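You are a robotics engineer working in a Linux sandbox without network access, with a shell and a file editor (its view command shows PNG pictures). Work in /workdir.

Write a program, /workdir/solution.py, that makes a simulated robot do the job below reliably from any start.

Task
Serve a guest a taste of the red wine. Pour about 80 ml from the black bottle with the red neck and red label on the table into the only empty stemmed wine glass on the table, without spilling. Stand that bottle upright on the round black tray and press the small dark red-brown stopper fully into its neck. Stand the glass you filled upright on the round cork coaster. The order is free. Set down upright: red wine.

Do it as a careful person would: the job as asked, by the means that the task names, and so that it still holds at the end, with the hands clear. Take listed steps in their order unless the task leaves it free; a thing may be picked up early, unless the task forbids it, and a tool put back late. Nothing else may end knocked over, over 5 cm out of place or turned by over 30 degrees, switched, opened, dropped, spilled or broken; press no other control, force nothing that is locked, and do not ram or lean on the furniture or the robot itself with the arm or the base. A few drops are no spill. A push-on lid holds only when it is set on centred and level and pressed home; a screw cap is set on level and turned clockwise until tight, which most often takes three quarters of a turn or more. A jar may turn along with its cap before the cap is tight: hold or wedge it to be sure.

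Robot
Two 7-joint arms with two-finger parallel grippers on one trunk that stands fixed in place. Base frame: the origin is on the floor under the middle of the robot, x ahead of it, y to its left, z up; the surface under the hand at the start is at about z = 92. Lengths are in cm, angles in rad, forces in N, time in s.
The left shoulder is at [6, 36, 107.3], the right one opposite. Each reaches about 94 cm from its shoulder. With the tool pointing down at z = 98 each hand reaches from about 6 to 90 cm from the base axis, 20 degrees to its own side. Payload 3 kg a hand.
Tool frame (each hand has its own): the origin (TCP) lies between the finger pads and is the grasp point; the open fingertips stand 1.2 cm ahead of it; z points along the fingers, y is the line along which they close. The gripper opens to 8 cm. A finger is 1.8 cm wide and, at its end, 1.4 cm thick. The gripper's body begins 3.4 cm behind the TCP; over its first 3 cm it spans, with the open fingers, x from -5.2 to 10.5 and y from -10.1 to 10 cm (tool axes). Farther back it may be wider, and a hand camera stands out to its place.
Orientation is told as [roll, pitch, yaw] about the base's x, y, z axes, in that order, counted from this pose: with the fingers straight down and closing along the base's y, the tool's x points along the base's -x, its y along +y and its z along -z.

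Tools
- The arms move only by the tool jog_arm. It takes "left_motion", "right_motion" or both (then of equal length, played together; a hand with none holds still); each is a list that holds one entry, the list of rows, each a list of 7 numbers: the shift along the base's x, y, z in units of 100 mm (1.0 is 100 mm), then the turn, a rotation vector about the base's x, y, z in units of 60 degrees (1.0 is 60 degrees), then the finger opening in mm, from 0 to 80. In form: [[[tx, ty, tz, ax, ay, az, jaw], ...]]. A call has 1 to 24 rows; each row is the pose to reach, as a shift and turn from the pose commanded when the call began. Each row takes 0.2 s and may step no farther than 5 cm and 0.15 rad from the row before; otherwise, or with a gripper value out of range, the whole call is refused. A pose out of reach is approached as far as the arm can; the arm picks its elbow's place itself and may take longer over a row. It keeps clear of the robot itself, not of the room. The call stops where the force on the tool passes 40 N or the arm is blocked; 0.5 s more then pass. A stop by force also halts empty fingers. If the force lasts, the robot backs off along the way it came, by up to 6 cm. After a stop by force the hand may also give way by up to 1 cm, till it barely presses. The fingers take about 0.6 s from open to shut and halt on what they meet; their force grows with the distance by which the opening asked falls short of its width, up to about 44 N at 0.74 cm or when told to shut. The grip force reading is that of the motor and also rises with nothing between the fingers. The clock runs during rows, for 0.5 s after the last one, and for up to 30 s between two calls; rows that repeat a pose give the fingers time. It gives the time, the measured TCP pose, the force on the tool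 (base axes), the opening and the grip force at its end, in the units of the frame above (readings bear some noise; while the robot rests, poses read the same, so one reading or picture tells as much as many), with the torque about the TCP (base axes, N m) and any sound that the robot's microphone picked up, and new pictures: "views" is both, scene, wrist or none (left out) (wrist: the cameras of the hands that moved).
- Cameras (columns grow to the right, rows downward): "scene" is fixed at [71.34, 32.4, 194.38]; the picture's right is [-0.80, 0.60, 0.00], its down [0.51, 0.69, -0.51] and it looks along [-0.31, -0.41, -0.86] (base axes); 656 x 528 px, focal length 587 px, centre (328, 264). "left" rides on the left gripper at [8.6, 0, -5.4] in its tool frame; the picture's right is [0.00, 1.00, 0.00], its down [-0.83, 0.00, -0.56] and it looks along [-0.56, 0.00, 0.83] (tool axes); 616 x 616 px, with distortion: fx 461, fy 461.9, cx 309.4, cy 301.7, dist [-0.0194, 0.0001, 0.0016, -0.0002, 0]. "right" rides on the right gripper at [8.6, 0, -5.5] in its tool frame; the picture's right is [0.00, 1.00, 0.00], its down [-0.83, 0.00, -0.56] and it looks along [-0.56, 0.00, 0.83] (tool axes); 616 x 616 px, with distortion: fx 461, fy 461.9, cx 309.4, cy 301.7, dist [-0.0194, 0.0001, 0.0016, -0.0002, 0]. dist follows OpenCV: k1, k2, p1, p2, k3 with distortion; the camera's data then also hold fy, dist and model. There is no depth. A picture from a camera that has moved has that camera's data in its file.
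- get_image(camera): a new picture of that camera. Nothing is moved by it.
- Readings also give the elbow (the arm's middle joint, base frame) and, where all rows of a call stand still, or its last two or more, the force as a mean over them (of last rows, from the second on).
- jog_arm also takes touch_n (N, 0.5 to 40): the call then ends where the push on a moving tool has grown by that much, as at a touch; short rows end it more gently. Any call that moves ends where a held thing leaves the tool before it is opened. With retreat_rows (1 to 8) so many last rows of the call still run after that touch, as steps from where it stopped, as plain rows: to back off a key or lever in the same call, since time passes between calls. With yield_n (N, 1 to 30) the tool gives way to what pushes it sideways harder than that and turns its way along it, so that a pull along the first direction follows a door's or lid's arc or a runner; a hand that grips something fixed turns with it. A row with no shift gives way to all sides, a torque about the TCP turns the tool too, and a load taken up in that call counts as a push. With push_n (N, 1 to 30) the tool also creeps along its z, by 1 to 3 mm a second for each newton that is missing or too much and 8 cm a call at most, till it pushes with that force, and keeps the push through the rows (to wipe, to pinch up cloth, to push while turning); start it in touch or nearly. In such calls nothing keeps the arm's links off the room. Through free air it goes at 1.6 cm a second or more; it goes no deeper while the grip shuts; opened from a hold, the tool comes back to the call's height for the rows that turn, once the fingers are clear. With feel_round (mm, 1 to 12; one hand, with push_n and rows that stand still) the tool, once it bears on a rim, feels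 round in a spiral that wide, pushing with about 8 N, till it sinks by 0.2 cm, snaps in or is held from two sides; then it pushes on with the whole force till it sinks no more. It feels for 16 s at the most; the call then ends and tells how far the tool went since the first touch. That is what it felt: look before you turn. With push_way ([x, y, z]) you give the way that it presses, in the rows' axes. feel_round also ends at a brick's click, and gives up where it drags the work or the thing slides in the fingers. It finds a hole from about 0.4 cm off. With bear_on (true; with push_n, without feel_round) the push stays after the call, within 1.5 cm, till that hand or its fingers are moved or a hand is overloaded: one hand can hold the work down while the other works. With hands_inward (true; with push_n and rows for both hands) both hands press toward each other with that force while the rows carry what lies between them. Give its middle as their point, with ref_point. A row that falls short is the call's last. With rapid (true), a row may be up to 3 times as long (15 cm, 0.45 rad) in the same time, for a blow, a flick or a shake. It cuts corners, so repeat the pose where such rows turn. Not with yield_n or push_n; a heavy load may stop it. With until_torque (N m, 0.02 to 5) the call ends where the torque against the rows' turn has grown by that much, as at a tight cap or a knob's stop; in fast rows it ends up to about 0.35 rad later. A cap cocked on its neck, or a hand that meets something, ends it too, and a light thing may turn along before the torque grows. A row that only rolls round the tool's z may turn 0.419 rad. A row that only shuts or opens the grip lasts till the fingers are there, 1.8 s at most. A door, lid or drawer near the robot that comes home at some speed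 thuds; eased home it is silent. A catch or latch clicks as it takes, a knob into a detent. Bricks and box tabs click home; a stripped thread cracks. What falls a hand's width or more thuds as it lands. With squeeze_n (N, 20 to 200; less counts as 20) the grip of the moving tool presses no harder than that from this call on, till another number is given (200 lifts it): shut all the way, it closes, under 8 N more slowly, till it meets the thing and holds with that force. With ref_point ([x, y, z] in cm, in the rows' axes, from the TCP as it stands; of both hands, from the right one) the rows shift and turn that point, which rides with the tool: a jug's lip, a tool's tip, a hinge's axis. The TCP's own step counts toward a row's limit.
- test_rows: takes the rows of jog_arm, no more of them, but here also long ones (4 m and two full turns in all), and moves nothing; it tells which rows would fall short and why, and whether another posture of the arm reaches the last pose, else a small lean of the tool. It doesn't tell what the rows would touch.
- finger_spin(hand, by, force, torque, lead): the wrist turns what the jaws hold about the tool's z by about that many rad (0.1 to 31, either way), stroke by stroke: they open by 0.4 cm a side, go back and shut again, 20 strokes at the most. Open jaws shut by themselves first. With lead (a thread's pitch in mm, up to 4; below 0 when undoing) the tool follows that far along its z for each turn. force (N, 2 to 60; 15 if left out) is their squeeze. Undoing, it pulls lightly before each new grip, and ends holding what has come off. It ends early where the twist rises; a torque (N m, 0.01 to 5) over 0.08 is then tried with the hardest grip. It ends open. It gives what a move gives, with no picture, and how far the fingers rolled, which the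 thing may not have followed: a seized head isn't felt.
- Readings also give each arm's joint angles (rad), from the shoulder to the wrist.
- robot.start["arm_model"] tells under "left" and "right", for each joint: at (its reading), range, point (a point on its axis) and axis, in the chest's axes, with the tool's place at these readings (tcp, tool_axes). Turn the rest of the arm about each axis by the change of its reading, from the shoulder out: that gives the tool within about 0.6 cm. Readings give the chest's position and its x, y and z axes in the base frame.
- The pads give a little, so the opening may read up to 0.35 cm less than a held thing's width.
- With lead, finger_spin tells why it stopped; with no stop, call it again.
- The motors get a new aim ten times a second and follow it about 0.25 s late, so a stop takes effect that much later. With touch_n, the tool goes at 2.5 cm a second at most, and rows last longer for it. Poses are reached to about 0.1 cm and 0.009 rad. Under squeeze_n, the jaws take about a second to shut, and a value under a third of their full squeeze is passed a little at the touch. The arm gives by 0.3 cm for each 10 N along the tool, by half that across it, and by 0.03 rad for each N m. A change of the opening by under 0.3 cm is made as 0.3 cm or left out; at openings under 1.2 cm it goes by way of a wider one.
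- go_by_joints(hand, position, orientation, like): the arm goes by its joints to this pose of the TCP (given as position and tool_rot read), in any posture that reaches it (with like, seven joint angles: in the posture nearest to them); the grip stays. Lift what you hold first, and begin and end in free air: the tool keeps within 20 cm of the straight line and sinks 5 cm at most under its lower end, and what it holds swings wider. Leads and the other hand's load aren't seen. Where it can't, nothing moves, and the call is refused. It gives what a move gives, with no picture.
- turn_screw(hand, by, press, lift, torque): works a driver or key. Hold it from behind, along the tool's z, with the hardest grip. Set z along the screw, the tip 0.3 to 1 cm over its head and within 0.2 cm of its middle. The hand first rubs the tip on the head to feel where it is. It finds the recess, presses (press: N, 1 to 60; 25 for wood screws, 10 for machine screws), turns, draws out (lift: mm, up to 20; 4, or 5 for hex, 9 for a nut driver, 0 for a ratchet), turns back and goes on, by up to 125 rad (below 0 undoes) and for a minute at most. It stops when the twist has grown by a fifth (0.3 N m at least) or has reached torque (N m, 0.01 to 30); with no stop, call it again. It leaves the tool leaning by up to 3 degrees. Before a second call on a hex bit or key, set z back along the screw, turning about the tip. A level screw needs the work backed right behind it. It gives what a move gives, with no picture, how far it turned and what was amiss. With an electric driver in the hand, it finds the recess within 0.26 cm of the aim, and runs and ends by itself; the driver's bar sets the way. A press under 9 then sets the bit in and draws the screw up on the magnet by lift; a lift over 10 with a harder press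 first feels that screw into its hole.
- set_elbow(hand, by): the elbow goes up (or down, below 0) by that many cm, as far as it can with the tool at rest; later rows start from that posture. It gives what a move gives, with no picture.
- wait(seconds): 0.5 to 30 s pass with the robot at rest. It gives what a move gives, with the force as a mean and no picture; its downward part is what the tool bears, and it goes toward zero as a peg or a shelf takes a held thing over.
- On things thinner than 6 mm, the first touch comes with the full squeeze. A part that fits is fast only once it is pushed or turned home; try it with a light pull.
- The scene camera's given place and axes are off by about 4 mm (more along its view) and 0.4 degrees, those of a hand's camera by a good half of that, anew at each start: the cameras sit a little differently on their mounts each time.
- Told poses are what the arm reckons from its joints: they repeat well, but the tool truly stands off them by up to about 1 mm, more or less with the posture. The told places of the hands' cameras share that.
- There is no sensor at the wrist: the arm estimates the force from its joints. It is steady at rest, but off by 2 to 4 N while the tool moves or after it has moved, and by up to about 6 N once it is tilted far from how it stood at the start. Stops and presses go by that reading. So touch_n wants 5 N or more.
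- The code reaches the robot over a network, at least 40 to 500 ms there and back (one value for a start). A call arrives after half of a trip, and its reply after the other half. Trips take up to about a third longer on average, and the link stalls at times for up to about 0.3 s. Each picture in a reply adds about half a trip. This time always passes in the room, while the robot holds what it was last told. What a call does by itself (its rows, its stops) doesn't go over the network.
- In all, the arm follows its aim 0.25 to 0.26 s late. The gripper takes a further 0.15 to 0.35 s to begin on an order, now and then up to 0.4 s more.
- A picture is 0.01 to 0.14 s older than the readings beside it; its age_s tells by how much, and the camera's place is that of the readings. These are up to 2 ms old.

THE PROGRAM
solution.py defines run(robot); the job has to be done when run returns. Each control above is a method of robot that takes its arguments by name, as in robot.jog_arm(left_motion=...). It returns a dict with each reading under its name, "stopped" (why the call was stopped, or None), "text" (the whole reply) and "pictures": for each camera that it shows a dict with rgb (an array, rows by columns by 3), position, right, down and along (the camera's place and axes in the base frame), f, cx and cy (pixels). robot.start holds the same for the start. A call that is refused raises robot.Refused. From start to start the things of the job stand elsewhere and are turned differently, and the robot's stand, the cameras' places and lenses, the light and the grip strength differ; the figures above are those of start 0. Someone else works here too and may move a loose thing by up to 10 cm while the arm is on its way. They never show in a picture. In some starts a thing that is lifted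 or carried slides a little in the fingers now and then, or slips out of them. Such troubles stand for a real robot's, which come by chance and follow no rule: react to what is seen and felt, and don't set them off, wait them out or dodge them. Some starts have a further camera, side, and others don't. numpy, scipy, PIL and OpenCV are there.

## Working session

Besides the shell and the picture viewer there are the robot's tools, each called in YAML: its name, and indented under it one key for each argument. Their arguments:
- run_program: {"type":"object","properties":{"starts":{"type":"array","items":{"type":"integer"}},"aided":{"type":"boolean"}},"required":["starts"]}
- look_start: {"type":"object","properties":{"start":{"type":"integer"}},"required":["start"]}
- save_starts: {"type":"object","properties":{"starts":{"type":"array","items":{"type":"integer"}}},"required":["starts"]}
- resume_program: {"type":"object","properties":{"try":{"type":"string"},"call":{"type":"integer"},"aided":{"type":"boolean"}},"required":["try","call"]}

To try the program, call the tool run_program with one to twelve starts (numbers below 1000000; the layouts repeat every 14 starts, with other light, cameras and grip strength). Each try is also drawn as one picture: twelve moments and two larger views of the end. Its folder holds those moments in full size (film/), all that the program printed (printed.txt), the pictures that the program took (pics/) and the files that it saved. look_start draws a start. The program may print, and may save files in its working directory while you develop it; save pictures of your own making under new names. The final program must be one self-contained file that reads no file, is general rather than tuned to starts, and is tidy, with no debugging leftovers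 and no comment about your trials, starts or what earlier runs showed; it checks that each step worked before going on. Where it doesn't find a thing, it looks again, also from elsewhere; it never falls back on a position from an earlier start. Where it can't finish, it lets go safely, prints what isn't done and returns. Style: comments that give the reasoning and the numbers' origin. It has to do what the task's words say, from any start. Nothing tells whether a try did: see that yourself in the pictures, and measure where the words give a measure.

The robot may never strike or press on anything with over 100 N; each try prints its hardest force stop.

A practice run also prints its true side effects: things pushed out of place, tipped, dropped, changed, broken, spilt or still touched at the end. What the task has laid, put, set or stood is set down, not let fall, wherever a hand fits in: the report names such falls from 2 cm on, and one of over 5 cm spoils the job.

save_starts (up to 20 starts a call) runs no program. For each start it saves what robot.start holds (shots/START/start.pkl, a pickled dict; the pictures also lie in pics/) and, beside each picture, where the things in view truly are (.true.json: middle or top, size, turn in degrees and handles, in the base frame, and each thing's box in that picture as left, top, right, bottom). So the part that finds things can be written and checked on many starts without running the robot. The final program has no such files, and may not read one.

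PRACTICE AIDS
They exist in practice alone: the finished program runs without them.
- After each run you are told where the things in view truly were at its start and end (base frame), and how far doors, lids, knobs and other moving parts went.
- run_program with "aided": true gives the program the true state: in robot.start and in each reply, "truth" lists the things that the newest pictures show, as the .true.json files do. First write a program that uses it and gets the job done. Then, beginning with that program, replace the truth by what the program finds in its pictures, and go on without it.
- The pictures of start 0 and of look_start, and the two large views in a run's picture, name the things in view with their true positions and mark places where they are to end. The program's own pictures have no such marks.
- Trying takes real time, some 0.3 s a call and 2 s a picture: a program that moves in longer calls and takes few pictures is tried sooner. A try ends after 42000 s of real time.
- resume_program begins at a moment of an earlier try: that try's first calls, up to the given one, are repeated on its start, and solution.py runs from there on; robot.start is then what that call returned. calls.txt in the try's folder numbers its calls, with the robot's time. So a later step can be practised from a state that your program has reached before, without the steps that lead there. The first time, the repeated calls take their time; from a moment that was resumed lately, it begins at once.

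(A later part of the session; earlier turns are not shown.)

```bash
cd /workdir/dev && cat src/c_find.py src/d_room.py
```

```text
# ---------------------------------------------------------------- finding things

# Every thing of the job is round and stands upright, so two numbers place it.
#   marks: (layer, height, inner radius, outer radius, wanted): that ring, seen in the plane
#          at that height, should show that layer (1) or not (0); "round" asks for edges
#          that run along the ring. They tell the thing from its neighbours.
#   parts: convex pieces whose outlines give the exact place.
#   least: the lowest score that is believed.
THINGS = {
    "tray": dict(
        marks=[("grey", 0.4, 0, 12, 1), ("wood", 2.4, 12.5, 14, 0), ("round", 2.4, 14.1, 14.5, 1)],
        parts=[[(2.4, 14.5)]], least=0.08),
    "coaster": dict(
        marks=[("bright", 0.6, 0, 4.6, 1), ("bright", 0.6, 5.4, 6.4, 0), ("round", 0.6, 4.8, 5.2, 1)],
        parts=[[(0, 5.0), (0.6, 5.0)]], least=0.07),
    "stopper": dict(
        marks=[("maroon", 3.4, 0, 1.3, 1), ("maroon", 2.6, 2.6, 3.4, 0), ("round", 3.4, 1.45, 1.75, 1)],
        parts=[STOPPER_HEAD, STOPPER_HEAD[2:]], least=0.04),
    "bottle": dict(
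        marks=[("red", 28.6, 0, 0.7, 1), ("red", 30.4, 0, 0.7, 1), ("red", 29.5, 4.0, 5.0, 0), ("wood", 18, 0, 2.5, 0), ("round", 33.3, 1.3, 1.7, 1)],
        parts=[[(26.5, 1.52), (33.0, 1.56)], [(32.85, 1.6)], [(33.3, 0.95)]], least=0.008),
    "glass": dict(
        marks=[("round", 21.2, 3.15, 3.35, 1), ("round", 0.2, 3.7, 3.95, 1), ("wood", 11.5, 0, 2.5, 1), ("red", 11.5, 0, 2.5, 0)],
        parts=[[(21.2, 3.25)], GLASS_BOWL, GLASS_FOOT], least=0.009),
    # On the tray, grey shows through the bowl as well as wood, and the foot hardly shows.
    "moved glass": dict(
        marks=[("round", 21.2, 3.15, 3.35, 1), ("round", 14, 4.15, 4.55, 1), ("dark", 11.5, 0, 2.5, 0), ("red", 11.5, 0, 2.5, 0)],
        parts=[[(21.2, 3.25)], GLASS_BOWL, GLASS_FOOT], least=0.014),
    "filled glass": dict(
        marks=[("round", 21.2, 3.15, 3.35, 1), ("dark", 11.5, 0, 2.5, 1), ("red", 11.5, 0, 2.5, 0)],
        parts=[[(21.2, 3.25)], GLASS_BOWL, GLASS_BOWL[:4]], least=0.04),
    "stoppered bottle": dict(
        marks=[("red", 28.6, 0, 0.7, 1), ("red", 29.5, 4.0, 5.0, 0), ("maroon", 35.0, 0, 1.3, 1), ("round", 35.0, 1.45, 1.75, 1)],
        parts=[[(26.5, 1.52), (34.8, 1.65), (35.0, 1.4)], [(35.0, 1.4)]], least=0.008),
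}


def mark_map(views, mark, floor, box, step):
    """Mean over the views of how well one mark is met, for a thing at each place of the box."""
    layer, height, inner, outer, wanted = mark
    cells = int(outer / step) + 2
    offsets = grid((-cells, cells + 0.5, -cells, cells + 0.5), 1.0) * step
    radius = length(offsets)
    ring = (ramp(radius, inner - step, inner) * ramp(-radius, -outer - step, -outer)).astype(np.float32)
    ring /= ring.sum()
    spin = 2 * np.radians(bearing(offsets))
    places = grid(box, step)
    wider = places[0, 0] + (grid((0, places.shape[0] + 2 * cells, 0, places.shape[1] + 2 * cells), 1.0) - cells) * step

    def spread(image, kernel):
        return cv2.filter2D(image, -1, kernel.astype(np.float32))[cells:-cells, cells:-cells]

    total = cover = 0.0
    for view in views:
        pixels = view.project(at_height(wider, floor + height))
        free = sample(view.free, pixels)
        if layer == "round":
            # The edge direction as a doubled angle: light and dark lines count alike, and
            # straight wood grain cancels round the ring. 0.03 is the slope of mere grain.
            light = sample(view.layer("light"), pixels)
            gx, gy = cv2.Sobel(light, -1, 0, 1) / 8, cv2.Sobel(light, -1, 1, 0) / 8
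            weight = free / (blur(gx * gx + gy * gy, 0.8) + 0.03 ** 2)
            met = (spread(blur(gx * gx - gy * gy, 0.8) * weight, ring * np.cos(spin))
                   + spread(blur(2 * gx * gy, 0.8) * weight, ring * np.sin(spin)))
            met = cv2.dilate(met, np.ones((3, 3), np.uint8))    # views disagree by a cell
        else:
            shown = sample(view.layer(layer), pixels)
            met = spread((shown if wanted else 1 - shown) * free, ring)
        total, cover = total + met, cover + spread(free, ring)
    return np.maximum(total, 0) / (cover + 0.1 * len(views))


def outline(view, part, foot, lean=np.eye(3)):
    """Points on the edge of a convex part as this view sees it, and the edge's normals in pixels."""
    points = np.vstack([circle(height * UP, radius) for height, radius in part]) @ lean.T + foot
    pixels = view.project(points)
    corners = cv2.convexHull(pixels.astype(np.float32), returnPoints=False).ravel()
    corners = np.append(corners, corners[0])
    run = np.append(0, np.cumsum(length(np.diff(pixels[corners], axis=0))))
    even = np.linspace(0, run[-1], 100, endpoint=False)
    points = np.stack([np.interp(even, run, values) for values in points[corners].T], -1)
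    pixels = view.project(points)
    along = np.roll(pixels, -1, 0) - np.roll(pixels, 1, 0)
    return points, along[:, ::-1] * [1, -1] / (length(along)[:, None] + 1e-9)


def edge_fit(views, parts, foot, shifts, lean=np.eye(3)):
    """How sharply the views show the parts' outlines for the thing at foot plus each shift."""
    total = cover = 0.0
    for view in views:
        for part in parts:
            points, normals = outline(view, part, foot, lean)
            pixels = view.project(points + shifts[:, None])
            slope = view.layer("slope")
            gx, gy = sample(slope[..., :3], pixels), sample(slope[..., 3:], pixels)
            across = length(gx * normals[:, :1] + gy * normals[:, 1:])
            along = length(gx * normals[:, 1:] - gy * normals[:, :1])
            # Saturating, so that a few glints don't outweigh a faint but whole edge.
            edge = np.maximum(across - along, 0)
            free = sample(view.free, pixels)
            total, cover = total + (edge / (edge + 0.08) * free).sum(1), cover + free.sum(1)
    return total / (cover + 20)


def refine(views, parts, foot, reach=0.9, free_height=False):
    """The foot that fits the outlines best, by ever finer search, and the fit's quality."""
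    foot = np.array(foot, float)
    for span, count in ((reach, 13), (reach / 5, 7), (reach / 15, 7)):
        steps = np.linspace(-span, span, count)
        shifts = np.stack(np.meshgrid(steps, steps, steps if free_height else [0.0]), -1).reshape(-1, 3)
        fit = edge_fit(views, parts, foot, shifts)
        foot += shifts[fit.argmax()]
    return foot, fit.max()


def find(views, name, floor, box, taken=()):
    """The likeliest foot of a thing within the box and away from taken places, and its score."""
    thing = THINGS[name]
    # A glass's rim is a line of 2 pixels, so the search grid's cells may span 1.5 at most.
    top = max(mark[1] for mark in thing["marks"])
    middle = np.array([np.mean(box[:2]), np.mean(box[2:]), floor + top])
    step = np.clip(min(1.5 * length(view.eye - middle) / view.focal[0] for view in views), 0.06, 0.2)
    step = 0.2 if box == AREA else step
    score = np.prod([mark_map(views, mark, floor, box, step) for mark in thing["marks"]], 0)
    places, found = grid(box, step), []
    for place in taken:
        score[length(places - place[:2]) < 5] = 0
    for _ in range(4):
        best = np.unravel_index(score.argmax(), score.shape)
        foot, fit = refine(views, thing["parts"], at_height(places[best], floor), 4.5 * step)
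        found.append((foot, score[best] * fit))
        score[length(places - places[best]) < 2] = 0
    return max(found, key=lambda item: item[1])

# ---------------------------------------------------------------- keeping clear

# The hand as spheres (x, y, z, radius) in the tool frame: fingers, palm, camera, wrist.
HAND_BALLS = np.array([
    [0, 5, 0, 1.3], [0, -5, 0, 1.3], [0, 7.6, -5.8, 2.6], [0, -7.6, -5.8, 2.6], [0, 3.5, -6, 2.8],
    [0, -3.5, -6, 2.8], [-3.3, 0, -5.8, 2.2], [9.2, 0, -6.2, 2.2], [0, 0, -13, 5], [0, 0, -20, 5.5]])
# The loose things as upright cylinders (bottom, top, radius).
BULK = {"glass": [(0, 9, 3.85), (9, GLASS_H, 4.3)], "stopper": [(0, STOPPER_H, 1.6)],
        "bottle": [(0, 23, BOTTLE_R), (23, BOTTLE_H + 1.7, 1.7)]}
WANTED_GAP = 4.0


def load_balls(name, height, up):
    """Spheres in the tool frame for a thing that is held at that height; up is its axis there."""
    return [np.append((level - height) * up, radius) for bottom, top, radius in BULK[name]
            for level in np.linspace(bottom + radius, max(top - radius, bottom + radius), 3)]


class Room:
    """What stands on the table, and ways between it."""

    def __init__(self, views, at, floor, shoulders):
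        """Carve the space over the table: a spot with bare wood or the tray behind it in some view is empty."""
        self.at, self.floor, self.shoulders = at, floor, shoulders
        self.cells = grid(AREA, 1.0)
        heights = np.arange(38.0)
        spots = at_height(np.repeat(self.cells[:, :, None], len(heights), 2), floor + heights)
        seen, empty = 0, False
        for view in views:
            pixels = view.project(spots)
            shown = sample(view.free, pixels) > 0.99
            bare = np.maximum(view.layer("wood"), view.cover(circle(at["tray"] + 1.2 * UP, 15.5)))
            seen, empty = seen + shown, empty | shown & (sample(blur(bare, 3), pixels) > 0.9)
        full = (seen >= 2) & ~empty
        # High spots often have no table behind them; believe those that something below bears.
        borne = ndimage.binary_dilation(full[:, :, 12:16].any(2))
        full[:, :, 16:] = np.logical_and.accumulate(full[:, :, 16:] & borne[:, :, None], 2)
        full[:, :, :3] = False
        for name, radius in (("tray", 16), ("coaster", 8), ("stopper", 5), ("glass", 6.5), ("bottle", 6)):
            if name in at:
                full[length(self.cells - at[name][:2]) < radius] = False
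        self.distance = ndimage.distance_transform_edt(~full) if full.any() else np.full(full.shape, 99.0)

    def crowding(self, hand, name, poses, load=()):
        """A cost for how near the hand at these poses comes to anything but the named thing.

        The poses share their dip and roll; load holds further spheres in the tool frame.
        """
        balls = np.vstack([HAND_BALLS, *load])
        level, radii = balls[:, :3] @ aim(0, *poses[0, 4:]).T, balls[:, 3]
        ahead, left = toward(poses[:, 3:4]), toward(poses[:, 3:4] + 90)
        centres = poses[:, None, :3] + at_height(ahead * level[:, :1] + left * level[:, 1:2], level[:, 2])
        cells = np.moveaxis(centres - [AREA[0], AREA[2], self.floor], -1, 0)
        to_clutter = ndimage.map_coordinates(self.distance, cells, order=1, mode="nearest") - radii
        # The job's own things, and the other arm's upright first link, are known for sure.
        solids = [(foot, top, radius) for other, foot in self.at.items() if other != name
                  for _, top, radius in BULK.get(other, [])]
        solids += [(place, 35, 8.0) for other, place in self.shoulders.items() if other != hand]
        to_known = np.min([np.maximum(length(centres[..., :2] - foot[:2]) - radius, centres[..., 2] - foot[2] - top)
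                           for foot, top, radius in solids], 0) - radii
        lack = [np.maximum(WANTED_GAP - gaps.min(1), 0) for gaps in (to_clutter, to_known)]
        return 0.3 * lack[0] ** 2 + lack[1] ** 2 + 50 * np.maximum(lack[1] - WANTED_GAP + 1, 0)

    def route(self, hand, name, start, end, height):
        """Poses along the shortest roomy way from start to end, for a thing held at that height."""
        def poses_at(places):
            gone, left = length(places - start[:2]), length(places - end[:2])
            share = (gone / (gone + left + 1e-9))[:, None]
            return np.hstack([places, (start + share * (end - start))[:, 2:]])

        places = self.cells.reshape(-1, 2)
        cost = 1 + self.crowding(hand, name, poses_at(places), load_balls(name, height, UP @ aim(*start[3:])))
        index = np.arange(len(places)).reshape(self.cells.shape[:2])
        inner = index[2:-2, 2:-2].ravel()
        steps = [(1, 0), (0, 1), (1, 1), (1, -1), (2, 1), (1, 2), (2, -1), (1, -2)]
        here = np.tile(inner, len(steps))
        there = np.concatenate([inner + dx * index.shape[1] + dy for dx, dy in steps])
        weights = length(places[here] - places[there]) * (cost[here] + cost[there])
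        graph = sparse.csr_matrix((weights, (here, there)), shape=(len(places),) * 2)
        first, last = (inner[length(places[inner] - pose[:2]).argmin()] for pose in (start, end))
        previous = dijkstra(graph, directed=False, indices=last, return_predecessors=True)[1]
        nodes = [first]
        while nodes[-1] != last:
            nodes.append(previous[nodes[-1]])
        way = np.vstack([start[:2], places[nodes[1:-1]], end[:2]])
        way[1:-1] = ndimage.gaussian_filter1d(way, 1.5, axis=0, mode="nearest")[1:-1]
        poses = poses_at(way)
        poses[0], poses[-1] = start, end
        return poses
```

```bash
cd /workdir/dev && cat src/e_arm.py
```

```text
# ---------------------------------------------------------------- arms

BENT_WRIST = 0.25       # rad of the sixth joint; a straighter wrist flips at the least turn


class Chain:
    """One arm's kinematics, to learn beforehand which poses it reaches and in what posture."""

    def __init__(self, start, hand):
        model = start["arm_model"][hand]
        chest, origin = np.array(start["chest axes"]).T, np.array(start["chest position"])
        self.rest, self.limits = np.array(model["at"]), np.array(model["range"]).T
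        self.points = np.array(model["point"]) @ chest.T + origin
        self.axes = np.array(model["axis"]) @ chest.T
        self.tcp = chest @ np.array(model["tcp"]) + origin
        self.tool = chest @ np.array(model["tool_axes"]).T
        self.shoulder = self.points[0]
        self.side = np.sign(self.shoulder[1])

    def outward(self, xy):
        """The heading from the shoulder to a place."""
        return bearing(np.asarray(xy) - self.shoulder[:2])

    def forward(self, joints):
        rotation, shift, points, axes = np.eye(3), np.zeros(3), [], []
        for point, axis, angle in zip(self.points, self.axes, joints - self.rest):
            points.append(rotation @ point + shift)
            axes.append(rotation @ axis)
            step = turn(axes[-1] * angle)
            rotation, shift = step @ rotation, step @ (shift - points[-1]) + points[-1]
        return rotation @ self.tcp + shift, rotation @ self.tool, np.array(points), np.array(axes)

    def solve(self, pose, seed):
        """Joint angles near the seed for a pose, 0.15 rad or more from every stop; else None."""
        joints, wanted = np.array(seed, float), aim(*pose[3:])
        low, high = self.limits[0] + 0.15, self.limits[1] - 0.15
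        low[1] = -0.8                       # the robot refuses to lay its elbow farther back
        low[3] = 0.6                        # the elbow straightens at 0.47 rad
        for _ in range(60):
            tcp, tool, points, axes = self.forward(joints)
            error = np.append((pose[:3] - tcp) / 30, turn_between(tool, wanted))
            if np.abs(error).max() < 3e-3:
                return joints
            jacobian = np.vstack([np.cross(axes, tcp - points).T / 30, axes.T])
            step = jacobian.T @ np.linalg.solve(jacobian @ jacobian.T + 2e-3 * np.eye(6), error)
            joints = np.clip(joints + step * min(1, 0.3 / np.abs(step).max()), low, high)
        return None

    def posture(self, poses):
        """Joint angles for the first pose from which the arm can go on through the others; else None."""
        out = np.radians(self.outward(poses[0][:2])) * np.sign(self.axes[0, 2])
        way = np.vstack([poses[0], *(np.linspace(start, end, 6)[1:] for start, end in zip(poses, poses[1:]))])
        found = []
        # The wrist bent down (camera up or down), or folded to either side for level fingers.
        for wrist in ((0, 1.4, -2.9), (0, 1.4, 0), (-2.1, 1.3, -0.6), (2.1, 1.3, 0.6)):
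            chain = [[out, 0.0, 0.0, 1.8, *wrist]]
            for pose in way:
                chain.append(self.solve(pose, chain[-1]))
                # A leap between two near poses means that the wrist would have to flip.
                if chain[-1] is None or len(chain) > 2 and np.abs(chain[-1] - chain[-2])[2::2].max() > 0.7:
                    break
            else:
                # A twisted upper arm (third joint) lowers the elbow toward the table.
                chain = np.array(chain)
                strain = np.abs(chain[1:, [2, 4]]).max(0) @ [1.0, 0.3] + 0.8 * (chain[1:, 5].min() < BENT_WRIST)
                found.append((strain, chain[1]))
        return min(found, key=lambda item: item[0])[1] if found else None

    def entry(self, poses):
        """Where a joint move should end to begin these poses, and in what posture; else None.

        Joint moves don't go near full stretch; there they end short, and rows do the rest.
        """
        for short in (0, 8, 16):
            entry = poses[0] - [*(short * toward(self.outward(poses[0][:2]))), 0, 0, 0, 0]
            posture = self.posture([entry, *poses])
            if posture is not None and posture[3] > 0.9:
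                return entry, posture
        return None


class Slipped(Trouble):
    """A held thing left the fingers."""


class NoWay(Trouble):
    """The robot refuses a long move."""


class Arms:
    """The robot's controls in terms of poses."""

    def __init__(self, robot):
        self.robot, self.readings = robot, robot.start
        self.chains = {hand: Chain(robot.start, hand) for hand in HANDS}
        self.mounts = {hand: Mount(robot.start["pictures"][hand], self.tool(hand)) for hand in HANDS}
        self.pose = {hand: np.append(self.tool(hand)[0], [0, 90, 0]) for hand in HANDS}
        self.jaw = {hand: 80 for hand in HANDS}
        self.held = {hand: None for hand in HANDS}      # the opening, while it holds something
        self.snaps = 0                                  # heard so far

    def call(self, control, **arguments):
        try:
            self.readings = getattr(self.robot, control)(**arguments)
        except self.robot.Refused as refusal:
            raise Trouble(f"{control} was refused: {refusal}") from None
        self.snaps += "snap" in str(self.readings.get("heard"))
        return self.readings["stopped"]

    def tool(self, hand):
        return np.array(self.readings[hand + "_position"]), axes_of(self.readings[hand + "_tool_rot"])

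    def opening(self, hand):
        return self.readings[hand + "_grip_width"]

    def view(self, hand, picture):
        return View(picture, self.tool(hand), self.opening(hand), self.mounts[hand])

    def look(self, hand, settle=True):
        if settle:
            self.call("wait", seconds=0.5)
        return self.view(hand, self.robot.get_image(camera=hand)["pictures"][hand])

    def rows(self, hand, poses, origin):
        """Poses as jog_arm's rows: shifts in units of 10 cm, turns in units of 60 degrees."""
        return [[[*map(float, (pose[:3] - origin[0]) / 10),
                  *map(float, turn_between(origin[1], aim(*pose[3:])) / np.radians(60)), self.jaw[hand]]
                 for pose in poses]]

    def check_hold(self, hand):
        if self.held[hand] is not None and self.opening(hand) < self.held[hand] - 1.0:
            self.held[hand] = None
            raise Slipped(f"the {hand} hand lost its hold")

    def follow(self, hand, way, pace=3.0, spin=6.0, **options):
        """Move through poses, easing in and out, by at most pace cm and spin degrees a row.

        Returns whether a touch that was asked for ended the move.
        """
        way = np.vstack([np.append(self.tool(hand)[0], self.pose[hand][3:]), way])
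        steps = np.diff(way, axis=0)
        effort = np.maximum(length(steps[:, :3]) / pace, np.abs(steps[:, 3:]).sum(1) / spin)
        effort = np.append(0, np.cumsum(effort + 1e-6))
        while effort[-1] > 0:
            # A call has 24 rows, and easing makes the middle ones 1.5 times as long as the mean.
            reach = min(effort[-1], 16)
            share = np.linspace(0, 1, int(np.ceil(1.5 * reach)) + 1)[1:]
            marks = reach * share ** 2 * (3 - 2 * share)
            poses = np.stack([np.interp(marks, effort, values) for values in way.T], -1)
            stopped = self.call("jog_arm", **{hand + "_motion": self.rows(hand, poses, self.tool(hand))}, **options)
            place, axes = self.tool(hand)
            misses = [length(pose[:3] - place) + 20 * length(turn_between(axes, aim(*pose[3:]))) for pose in poses]
            self.pose[hand] = np.append(place, poses[np.argmin(misses)][3:]) if stopped or misses[-1] > 1.5 else poses[-1]
            if stopped and self.held[hand] is not None:
                self.call("wait", seconds=0.5)          # lets the jaws shut if they are empty
            self.check_hold(hand)
            if stopped and "touch_n" in options:
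                return True
            if stopped or misses[-1] > 1.5:
                raise Trouble(f"the {hand} arm didn't get there: {stopped or 'it fell short'}")
            effort -= reach
        return False

    def shift(self, hand, by, **options):
        return self.follow(hand, [self.pose[hand] + np.append(by, [0, 0, 0])], **options)

    def nudge(self, hand, pose):
        """One short row, counted from the last aim so that the arm's small errors don't add up."""
        origin = self.pose[hand][:3], aim(*self.pose[hand][3:])
        stopped = self.call("jog_arm", **{hand + "_motion": self.rows(hand, [pose], origin)})
        self.pose[hand] = pose
        self.check_hold(hand)
        if stopped:
            raise Trouble(f"the {hand} arm was stopped: {stopped}")

    def swing(self, hand, place, axes, posture, splits=2):
        """A move by the joints. One that the robot refuses as too sweeping is made in halves."""
        try:
            self.readings = self.robot.go_by_joints(hand=hand, position=place.tolist(),
                                                    orientation=rpy_of(axes).tolist(), like=posture.tolist())
        except self.robot.Refused:
            middle = (posture + self.readings[hand + "_joint angles"]) / 2
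            halfway, turned = self.chains[hand].forward(middle)[:2]
            halfway[2] = (place[2] + self.tool(hand)[0][2]) / 2
            return (splits > 0 and self.swing(hand, halfway, turned, middle, splits - 1)
                    and self.swing(hand, place, axes, posture, splits - 1))
        if self.readings["stopped"]:
            self.pose[hand] = pose_of(*self.tool(hand))
            raise Trouble(f"the {hand} arm was stopped: {self.readings['stopped']}")
        return True

    def travel(self, hand, poses):
        """Go through free air to the first pose, in a posture that suits all of them."""
        entry, posture = self.chains[hand].entry(poses) or (None, None)
        if entry is None or not self.swing(hand, entry[:3], aim(*entry[3:]), posture):
            self.pose[hand] = pose_of(*self.tool(hand))
            raise NoWay(f"the {hand} arm finds no way to {np.round(poses[0][:3])}")
        self.pose[hand] = entry
        if length(entry - poses[0]) > 1:
            self.follow(hand, poses[:1])

    def settle(self, hand, xy):
        """Take out the 1 mm by which the arm misses its aim, going by its own readings."""
        for _ in range(4):
            miss = xy - self.tool(hand)[0][:2]
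            if length(miss) < 0.04:
                break
            self.nudge(hand, self.pose[hand] + [*(0.7 * miss), 0, 0, 0, 0])
        self.pose[hand] = pose_at(self.tool(hand)[0], self.pose[hand])

    def push(self, hand, force, rows):
        """Press straight down and ease off again. Returns the TCP's height under the push."""
        before = self.readings[hand + "_wrist_force"][2]
        self.stand(hand, rows, push_n=force, push_way=[0, 0, -1])
        height = self.tool(hand)[0][2]
        # The push stays after the call, the aim lying 0.55 mm under the tool for each newton.
        self.pose[hand] = pose_at(self.tool(hand)[0], self.pose[hand])
        ease = 0.055 * np.clip(self.readings[hand + "_wrist_force"][2] - before, 0, force)
        self.nudge(hand, self.pose[hand] + [0, 0, ease, 0, 0, 0])
        self.pose[hand] = pose_at(self.tool(hand)[0], self.pose[hand])
        return height

    def stand(self, hand, rows, **options):
        """Rows that keep the pose: time for the fingers, or for a push."""
        return self.call("jog_arm", **{hand + "_motion": [[[0, 0, 0, 0, 0, 0, self.jaw[hand]]] * rows]}, **options)

    def grip(self, hand, squeeze, width):
        """Shut the jaws on something of that width; they open again if it isn't there."""
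        self.jaw[hand] = 0
        self.stand(hand, 3, squeeze_n=squeeze)
        if abs(self.opening(hand) - width) > 0.5:
            found = self.opening(hand)
            self.release(hand)
            raise Trouble(f"the {hand} jaws shut to {found} cm, not to {width} cm")
        self.held[hand] = self.opening(hand)

    def release(self, hand):
        self.jaw[hand], self.held[hand] = 80, None
        for _ in range(3):
            self.stand(hand, 2)
            if self.opening(hand) > 7.85:
                break
```

```bash
cd /workdir/dev && cat src/f_pour.py
```

```text
# ---------------------------------------------------------------- pouring

SERVING, SHORTFALL = 80.0, 6.0      # ml; a glass that lacks more than that is topped up
# What the bowl holds (ml) up to a height, from its outline.
CAPACITY = np.array([(9.5, 0), (10, 6), (11, 29), (12, 64.5), (13, 109), (14, 159), (15, 212)])
# The mouth's way: tilt, how far ahead and left of the glass's axis, and height. It comes in
# over the rim before any wine can run, and stays a little short because the stream arcs
# forward. All along, the neck clears the glass by 1 cm and the foot the tray's rim by 3.
MOUTH_WAY = np.array([(0, -2, -13.6, 37.6), (30, -1, -6, 36), (55, 0, -0.8, 28), (70, 0, -0.6, 25.4), (90, 0, -0.6, 24.2)])
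BODY_GRIP = 12.6    # about the filled bottle's centre of mass; the palm then clears the tray's rim
DRY_TILT = 75.0     # even a full bottle keeps its wine up to about 80 degrees
EYE_LEVEL = 12.9    # just over the wine's surface, which then shows as a line
NECK = [[(27.2, 1.52), (BOTTLE_H, 1.52)], [(BOTTLE_H, 0.95)]]       # from the red foil up, and the bore


class Gauge:
    """Reads the wine in the glass from how far up the bowl has darkened."""

    def __init__(self, view, foot, held):
        self.held = held        # what the glass has in this first view already
        self.heights = np.arange(9.6, 15, 0.04)
        radii = np.interp(self.heights, *np.transpose(GLASS_BOWL))
        across = at_height(toward(bearing(foot - view.eye) + 90), 0.0)
        spread = radii[:, None] * np.linspace(-0.75, 0.75, 61)
        self.points = foot + self.heights[:, None, None] * UP + spread[..., None] * across
        self.empty = self.light(view)
        # Where the room behind the bowl is as dark as wine, nothing can be told.
        self.weight = ramp(self.empty, 3.6, 4.3)

    def light(self, view):
        return sample(blur(view.log.mean(2), 1.0), view.project(self.points))

    def read(self, view):
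        darker = ramp(self.empty - self.light(view), 0.2, 0.6)
        votes = ((darker - 0.5) * self.weight).mean(1)
        level = self.heights[np.append(0, np.cumsum(votes))[:-1].argmax()]
        return max(np.interp(level - 0.1, *CAPACITY.T), self.held)


class Pour:
    """The right hand tilts the bottle to the left over the glass; the left hand's camera watches."""

    def __init__(self, job):
        self.job, self.arms = job, job.arms
        self.slid = 0.0         # how far the bottle has sunk between the pads
        # With level fingers the right wrist rolls freely only when turned some 38 degrees outward.
        self.heading = self.arms.chains["right"].outward(job.at["tray"][:2] + [0, -6]) - 38

    @property
    def tilt(self):
        return 180 - self.arms.pose["right"][5]

    @property
    def mouth(self):
        """The mouth in the right tool's frame; the pads grip 5 mm short of the bottle's axis."""
        return np.array([BOTTLE_H - BODY_GRIP - self.slid, 0, 0.5])

    def pose(self, tilt):
        ahead, left, height = (np.interp(tilt, MOUTH_WAY[:, 0], values) for values in MOUTH_WAY.T[1:])
        mouth = self.job.at["glass"] + at_height(ahead * toward(self.heading) + left * toward(self.heading + 90), height)
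        return np.append(mouth - aim(self.heading, 0, 180 - tilt) @ self.mouth, [self.heading, 0, 180 - tilt])

    def tilt_to(self, tilt, spin=4.0):
        way = [self.pose(angle) for angle in np.linspace(self.tilt, tilt, 20)[1:]]
        self.arms.follow("right", way, pace=spin / 2, spin=spin)

    def take_bottle(self):
        """Grasp the bottle round its body with level fingers, coming from behind."""
        job, arms = self.job, self.arms

        def pose(back, height=BODY_GRIP):
            return np.append(job.at["bottle"] + at_height(-back * toward(self.heading), height), [self.heading, 0, 180])

        planned = job.at["bottle"]
        job.overlook("left", "tray")
        job.go("right", [pose(8, TRANSIT - 4), pose(8), pose(0.5), self.pose(45), self.pose(90)])
        arms.follow("right", [pose(8)], pace=4.5)
        job.confirm("left", "tray", "glass", "bottle")
        if length(job.at["bottle"] - planned) > 1.5:
            raise Trouble("the bottle was moved")
        # The body fills the jaws to 2.5 mm a side, so this hand's own camera has the last word.
        view = arms.look("right", settle=False)
        job.at["bottle"] = refine([view], [[(0, BOTTLE_R), (21, BOTTLE_R)]], job.at["bottle"], 0.7)[0]
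        job.note("bottle", job.at["bottle"], 0, True)
        arms.follow("right", [pose(6)])
        if arms.follow("right", [pose(0.5)], pace=1.0, touch_n=7):
            raise Trouble("the hand met the bottle on its way round it")
        arms.grip("right", 200, 2 * BOTTLE_R)
        job.load["right"] = "bottle", BODY_GRIP, arms.pose["right"].copy()

    def watch(self):
        """Bring the left camera to the wine's level, 27 cm from the glass; at a dip of 32 it looks level."""
        job, arms, choices = self.job, self.arms, []
        # From 60 degrees to the right, the dark bottle is never behind the wine.
        for offset in (-60, -52, -68, -44, -76):
            heading = self.heading + offset
            eye = job.at["glass"] + at_height(-27 * toward(heading), EYE_LEVEL)
            pose = np.append(eye - aim(heading, 32, 0) @ arms.mounts["left"].place, [heading, 32, 0])
            way = [pose + [0, 0, 26, 0, 0, 0], pose]
            if arms.chains["left"].entry(way):
                choices.append((job.room.crowding("left", None, pose[None])[0] + abs(offset + 60) / 8, way))
        if not choices:
            raise Trouble("the left camera can't be brought beside the glass")
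        way = min(choices, key=lambda choice: choice[0])[1]
        arms.travel("left", way)
        arms.follow("left", way[1:], pace=4.0)

    def check(self):
        """Look whether the glass is in its place and the bottle has slid. Returns the view and the glass's foot in it."""
        job, view = self.job, self.arms.look("left")
        foot, fit = refine([view], THINGS["glass"]["parts"], job.at["glass"], 0.8, free_height=True)
        job.note("glass", foot, fit, True)
        if fit < 0.2:
            raise Trouble("the glass isn't where it was stood")
        place, axes = self.arms.tool("right")
        base = place + axes @ self.mouth - BOTTLE_H * axes[:, 0]
        # Sideways, the search allows for the hand's give under the load and for the camera's error.
        slides, aside = np.arange(-1.5, 5.5, 0.1), grid((-0.45, 0.5, -0.6, 0.65), 0.15).reshape(-1, 1, 2)
        shifts = (aside @ axes[:, 1:].T - slides[:, None] * axes[:, 0]).reshape(-1, 3)
        foil = base + np.linspace(27.8, 31.8, 9)[:, None] * axes[:, 0]
        red = sample(view.layer("red"), view.project(foil + shifts[:, None])).mean(1)
        score = red * edge_fit([view], NECK, base, shifts, axes[:, [1, 2, 0]])
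        slide = slides[score.argmax() % len(slides)]
        job.note("slide", np.append(slide, shifts[score.argmax()] @ axes), score.max(), True)
        if score.max() < 0.05:
            raise Trouble("the bottle's neck isn't where the hand should hold it")
        # The tilted neck points at the camera, so small slides can't be told from noise.
        if abs(slide) > 0.7:
            self.slid = max(self.slid + slide, 0.0)
            job.load["right"] = "bottle", BODY_GRIP + self.slid, job.load["right"][2]
        return view, foot

    def flow(self, gauge):
        """Tilt on by the gauge's readings, till the wine on its way will make up the serving."""
        arms, job, times, amounts = self.arms, self.job, [], []
        while self.tilt < 98:               # steeper, it would glug and splash; by then it has run dry
            view = arms.look("left", settle=False)
            times.append(arms.readings["clock"])
            amounts.append(gauge.read(view))
            job.poured = amounts[-1]
            cycle = min(np.diff(times)[-3:], default=1.0)
            rate = max(amounts[-1] - np.interp(times[-1] - 2.5, times, amounts), 0) / 2.5
            job.note("flow", np.array([times[-1], self.tilt, amounts[-1], rate, cycle]), 0, True)
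            # Wine goes on coming for 1 s and 1.5 network trips; a cycle takes 0.75 s and 2.5 trips.
            spare = (SERVING - amounts[-1]) / max(rate, 0.5) - (0.55 + 0.6 * cycle)
            if spare < cycle:
                time.sleep(max(spare, 0))
                return
            # Each degree sets some 45 ml free, and each degree past the brim adds some 4 ml/s.
            wanted = np.clip((SERVING - amounts[-1]) / 4, 3, 8) if amounts[-1] > 2 else 12
            step = np.clip(cycle * (0.05 * (wanted - rate) + rate / 45), -0.7, 0.9)
            arms.nudge("right", self.pose(self.tilt + step))
        job.dry = True

    def fill(self):
        """Pour, let the wine come to rest and read it; top it up if it falls short."""
        job, resume = self.job, DRY_TILT
        self.tilt_to(DRY_TILT)
        self.check()
        self.tilt_to(DRY_TILT)
        gauge = Gauge(*self.check(), job.poured)
        while not job.served:
            self.tilt_to(resume)
            self.flow(gauge)
            resume = self.tilt - 2
            self.tilt_to(DRY_TILT, spin=8.0)
            self.arms.call("wait", seconds=2)
            job.poured = gauge.read(self.arms.look("left"))
            job.note("poured", np.array([job.poured]), 0, True)

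    def run(self):
        job, arms = self.job, self.arms
        self.take_bottle()
        self.watch()
        arms.follow("right", [self.pose(0)], pace=1.0)
        self.check()
        if self.slid > 3:                   # so far off its middle, the bottle would pry the jaws open
            raise Slipped(f"the bottle slid {self.slid:.1f} cm through the fingers")
        try:
            self.fill()
        finally:
            if job.poured > 10:
                job.kind["glass"] = "filled glass"
            if arms.held["right"] is not None:
                self.tilt_to(0)
        self.check()
        job.put("right")
        job.rise("left")
        job.confirm("left", "tray", "glass", "bottle")
```

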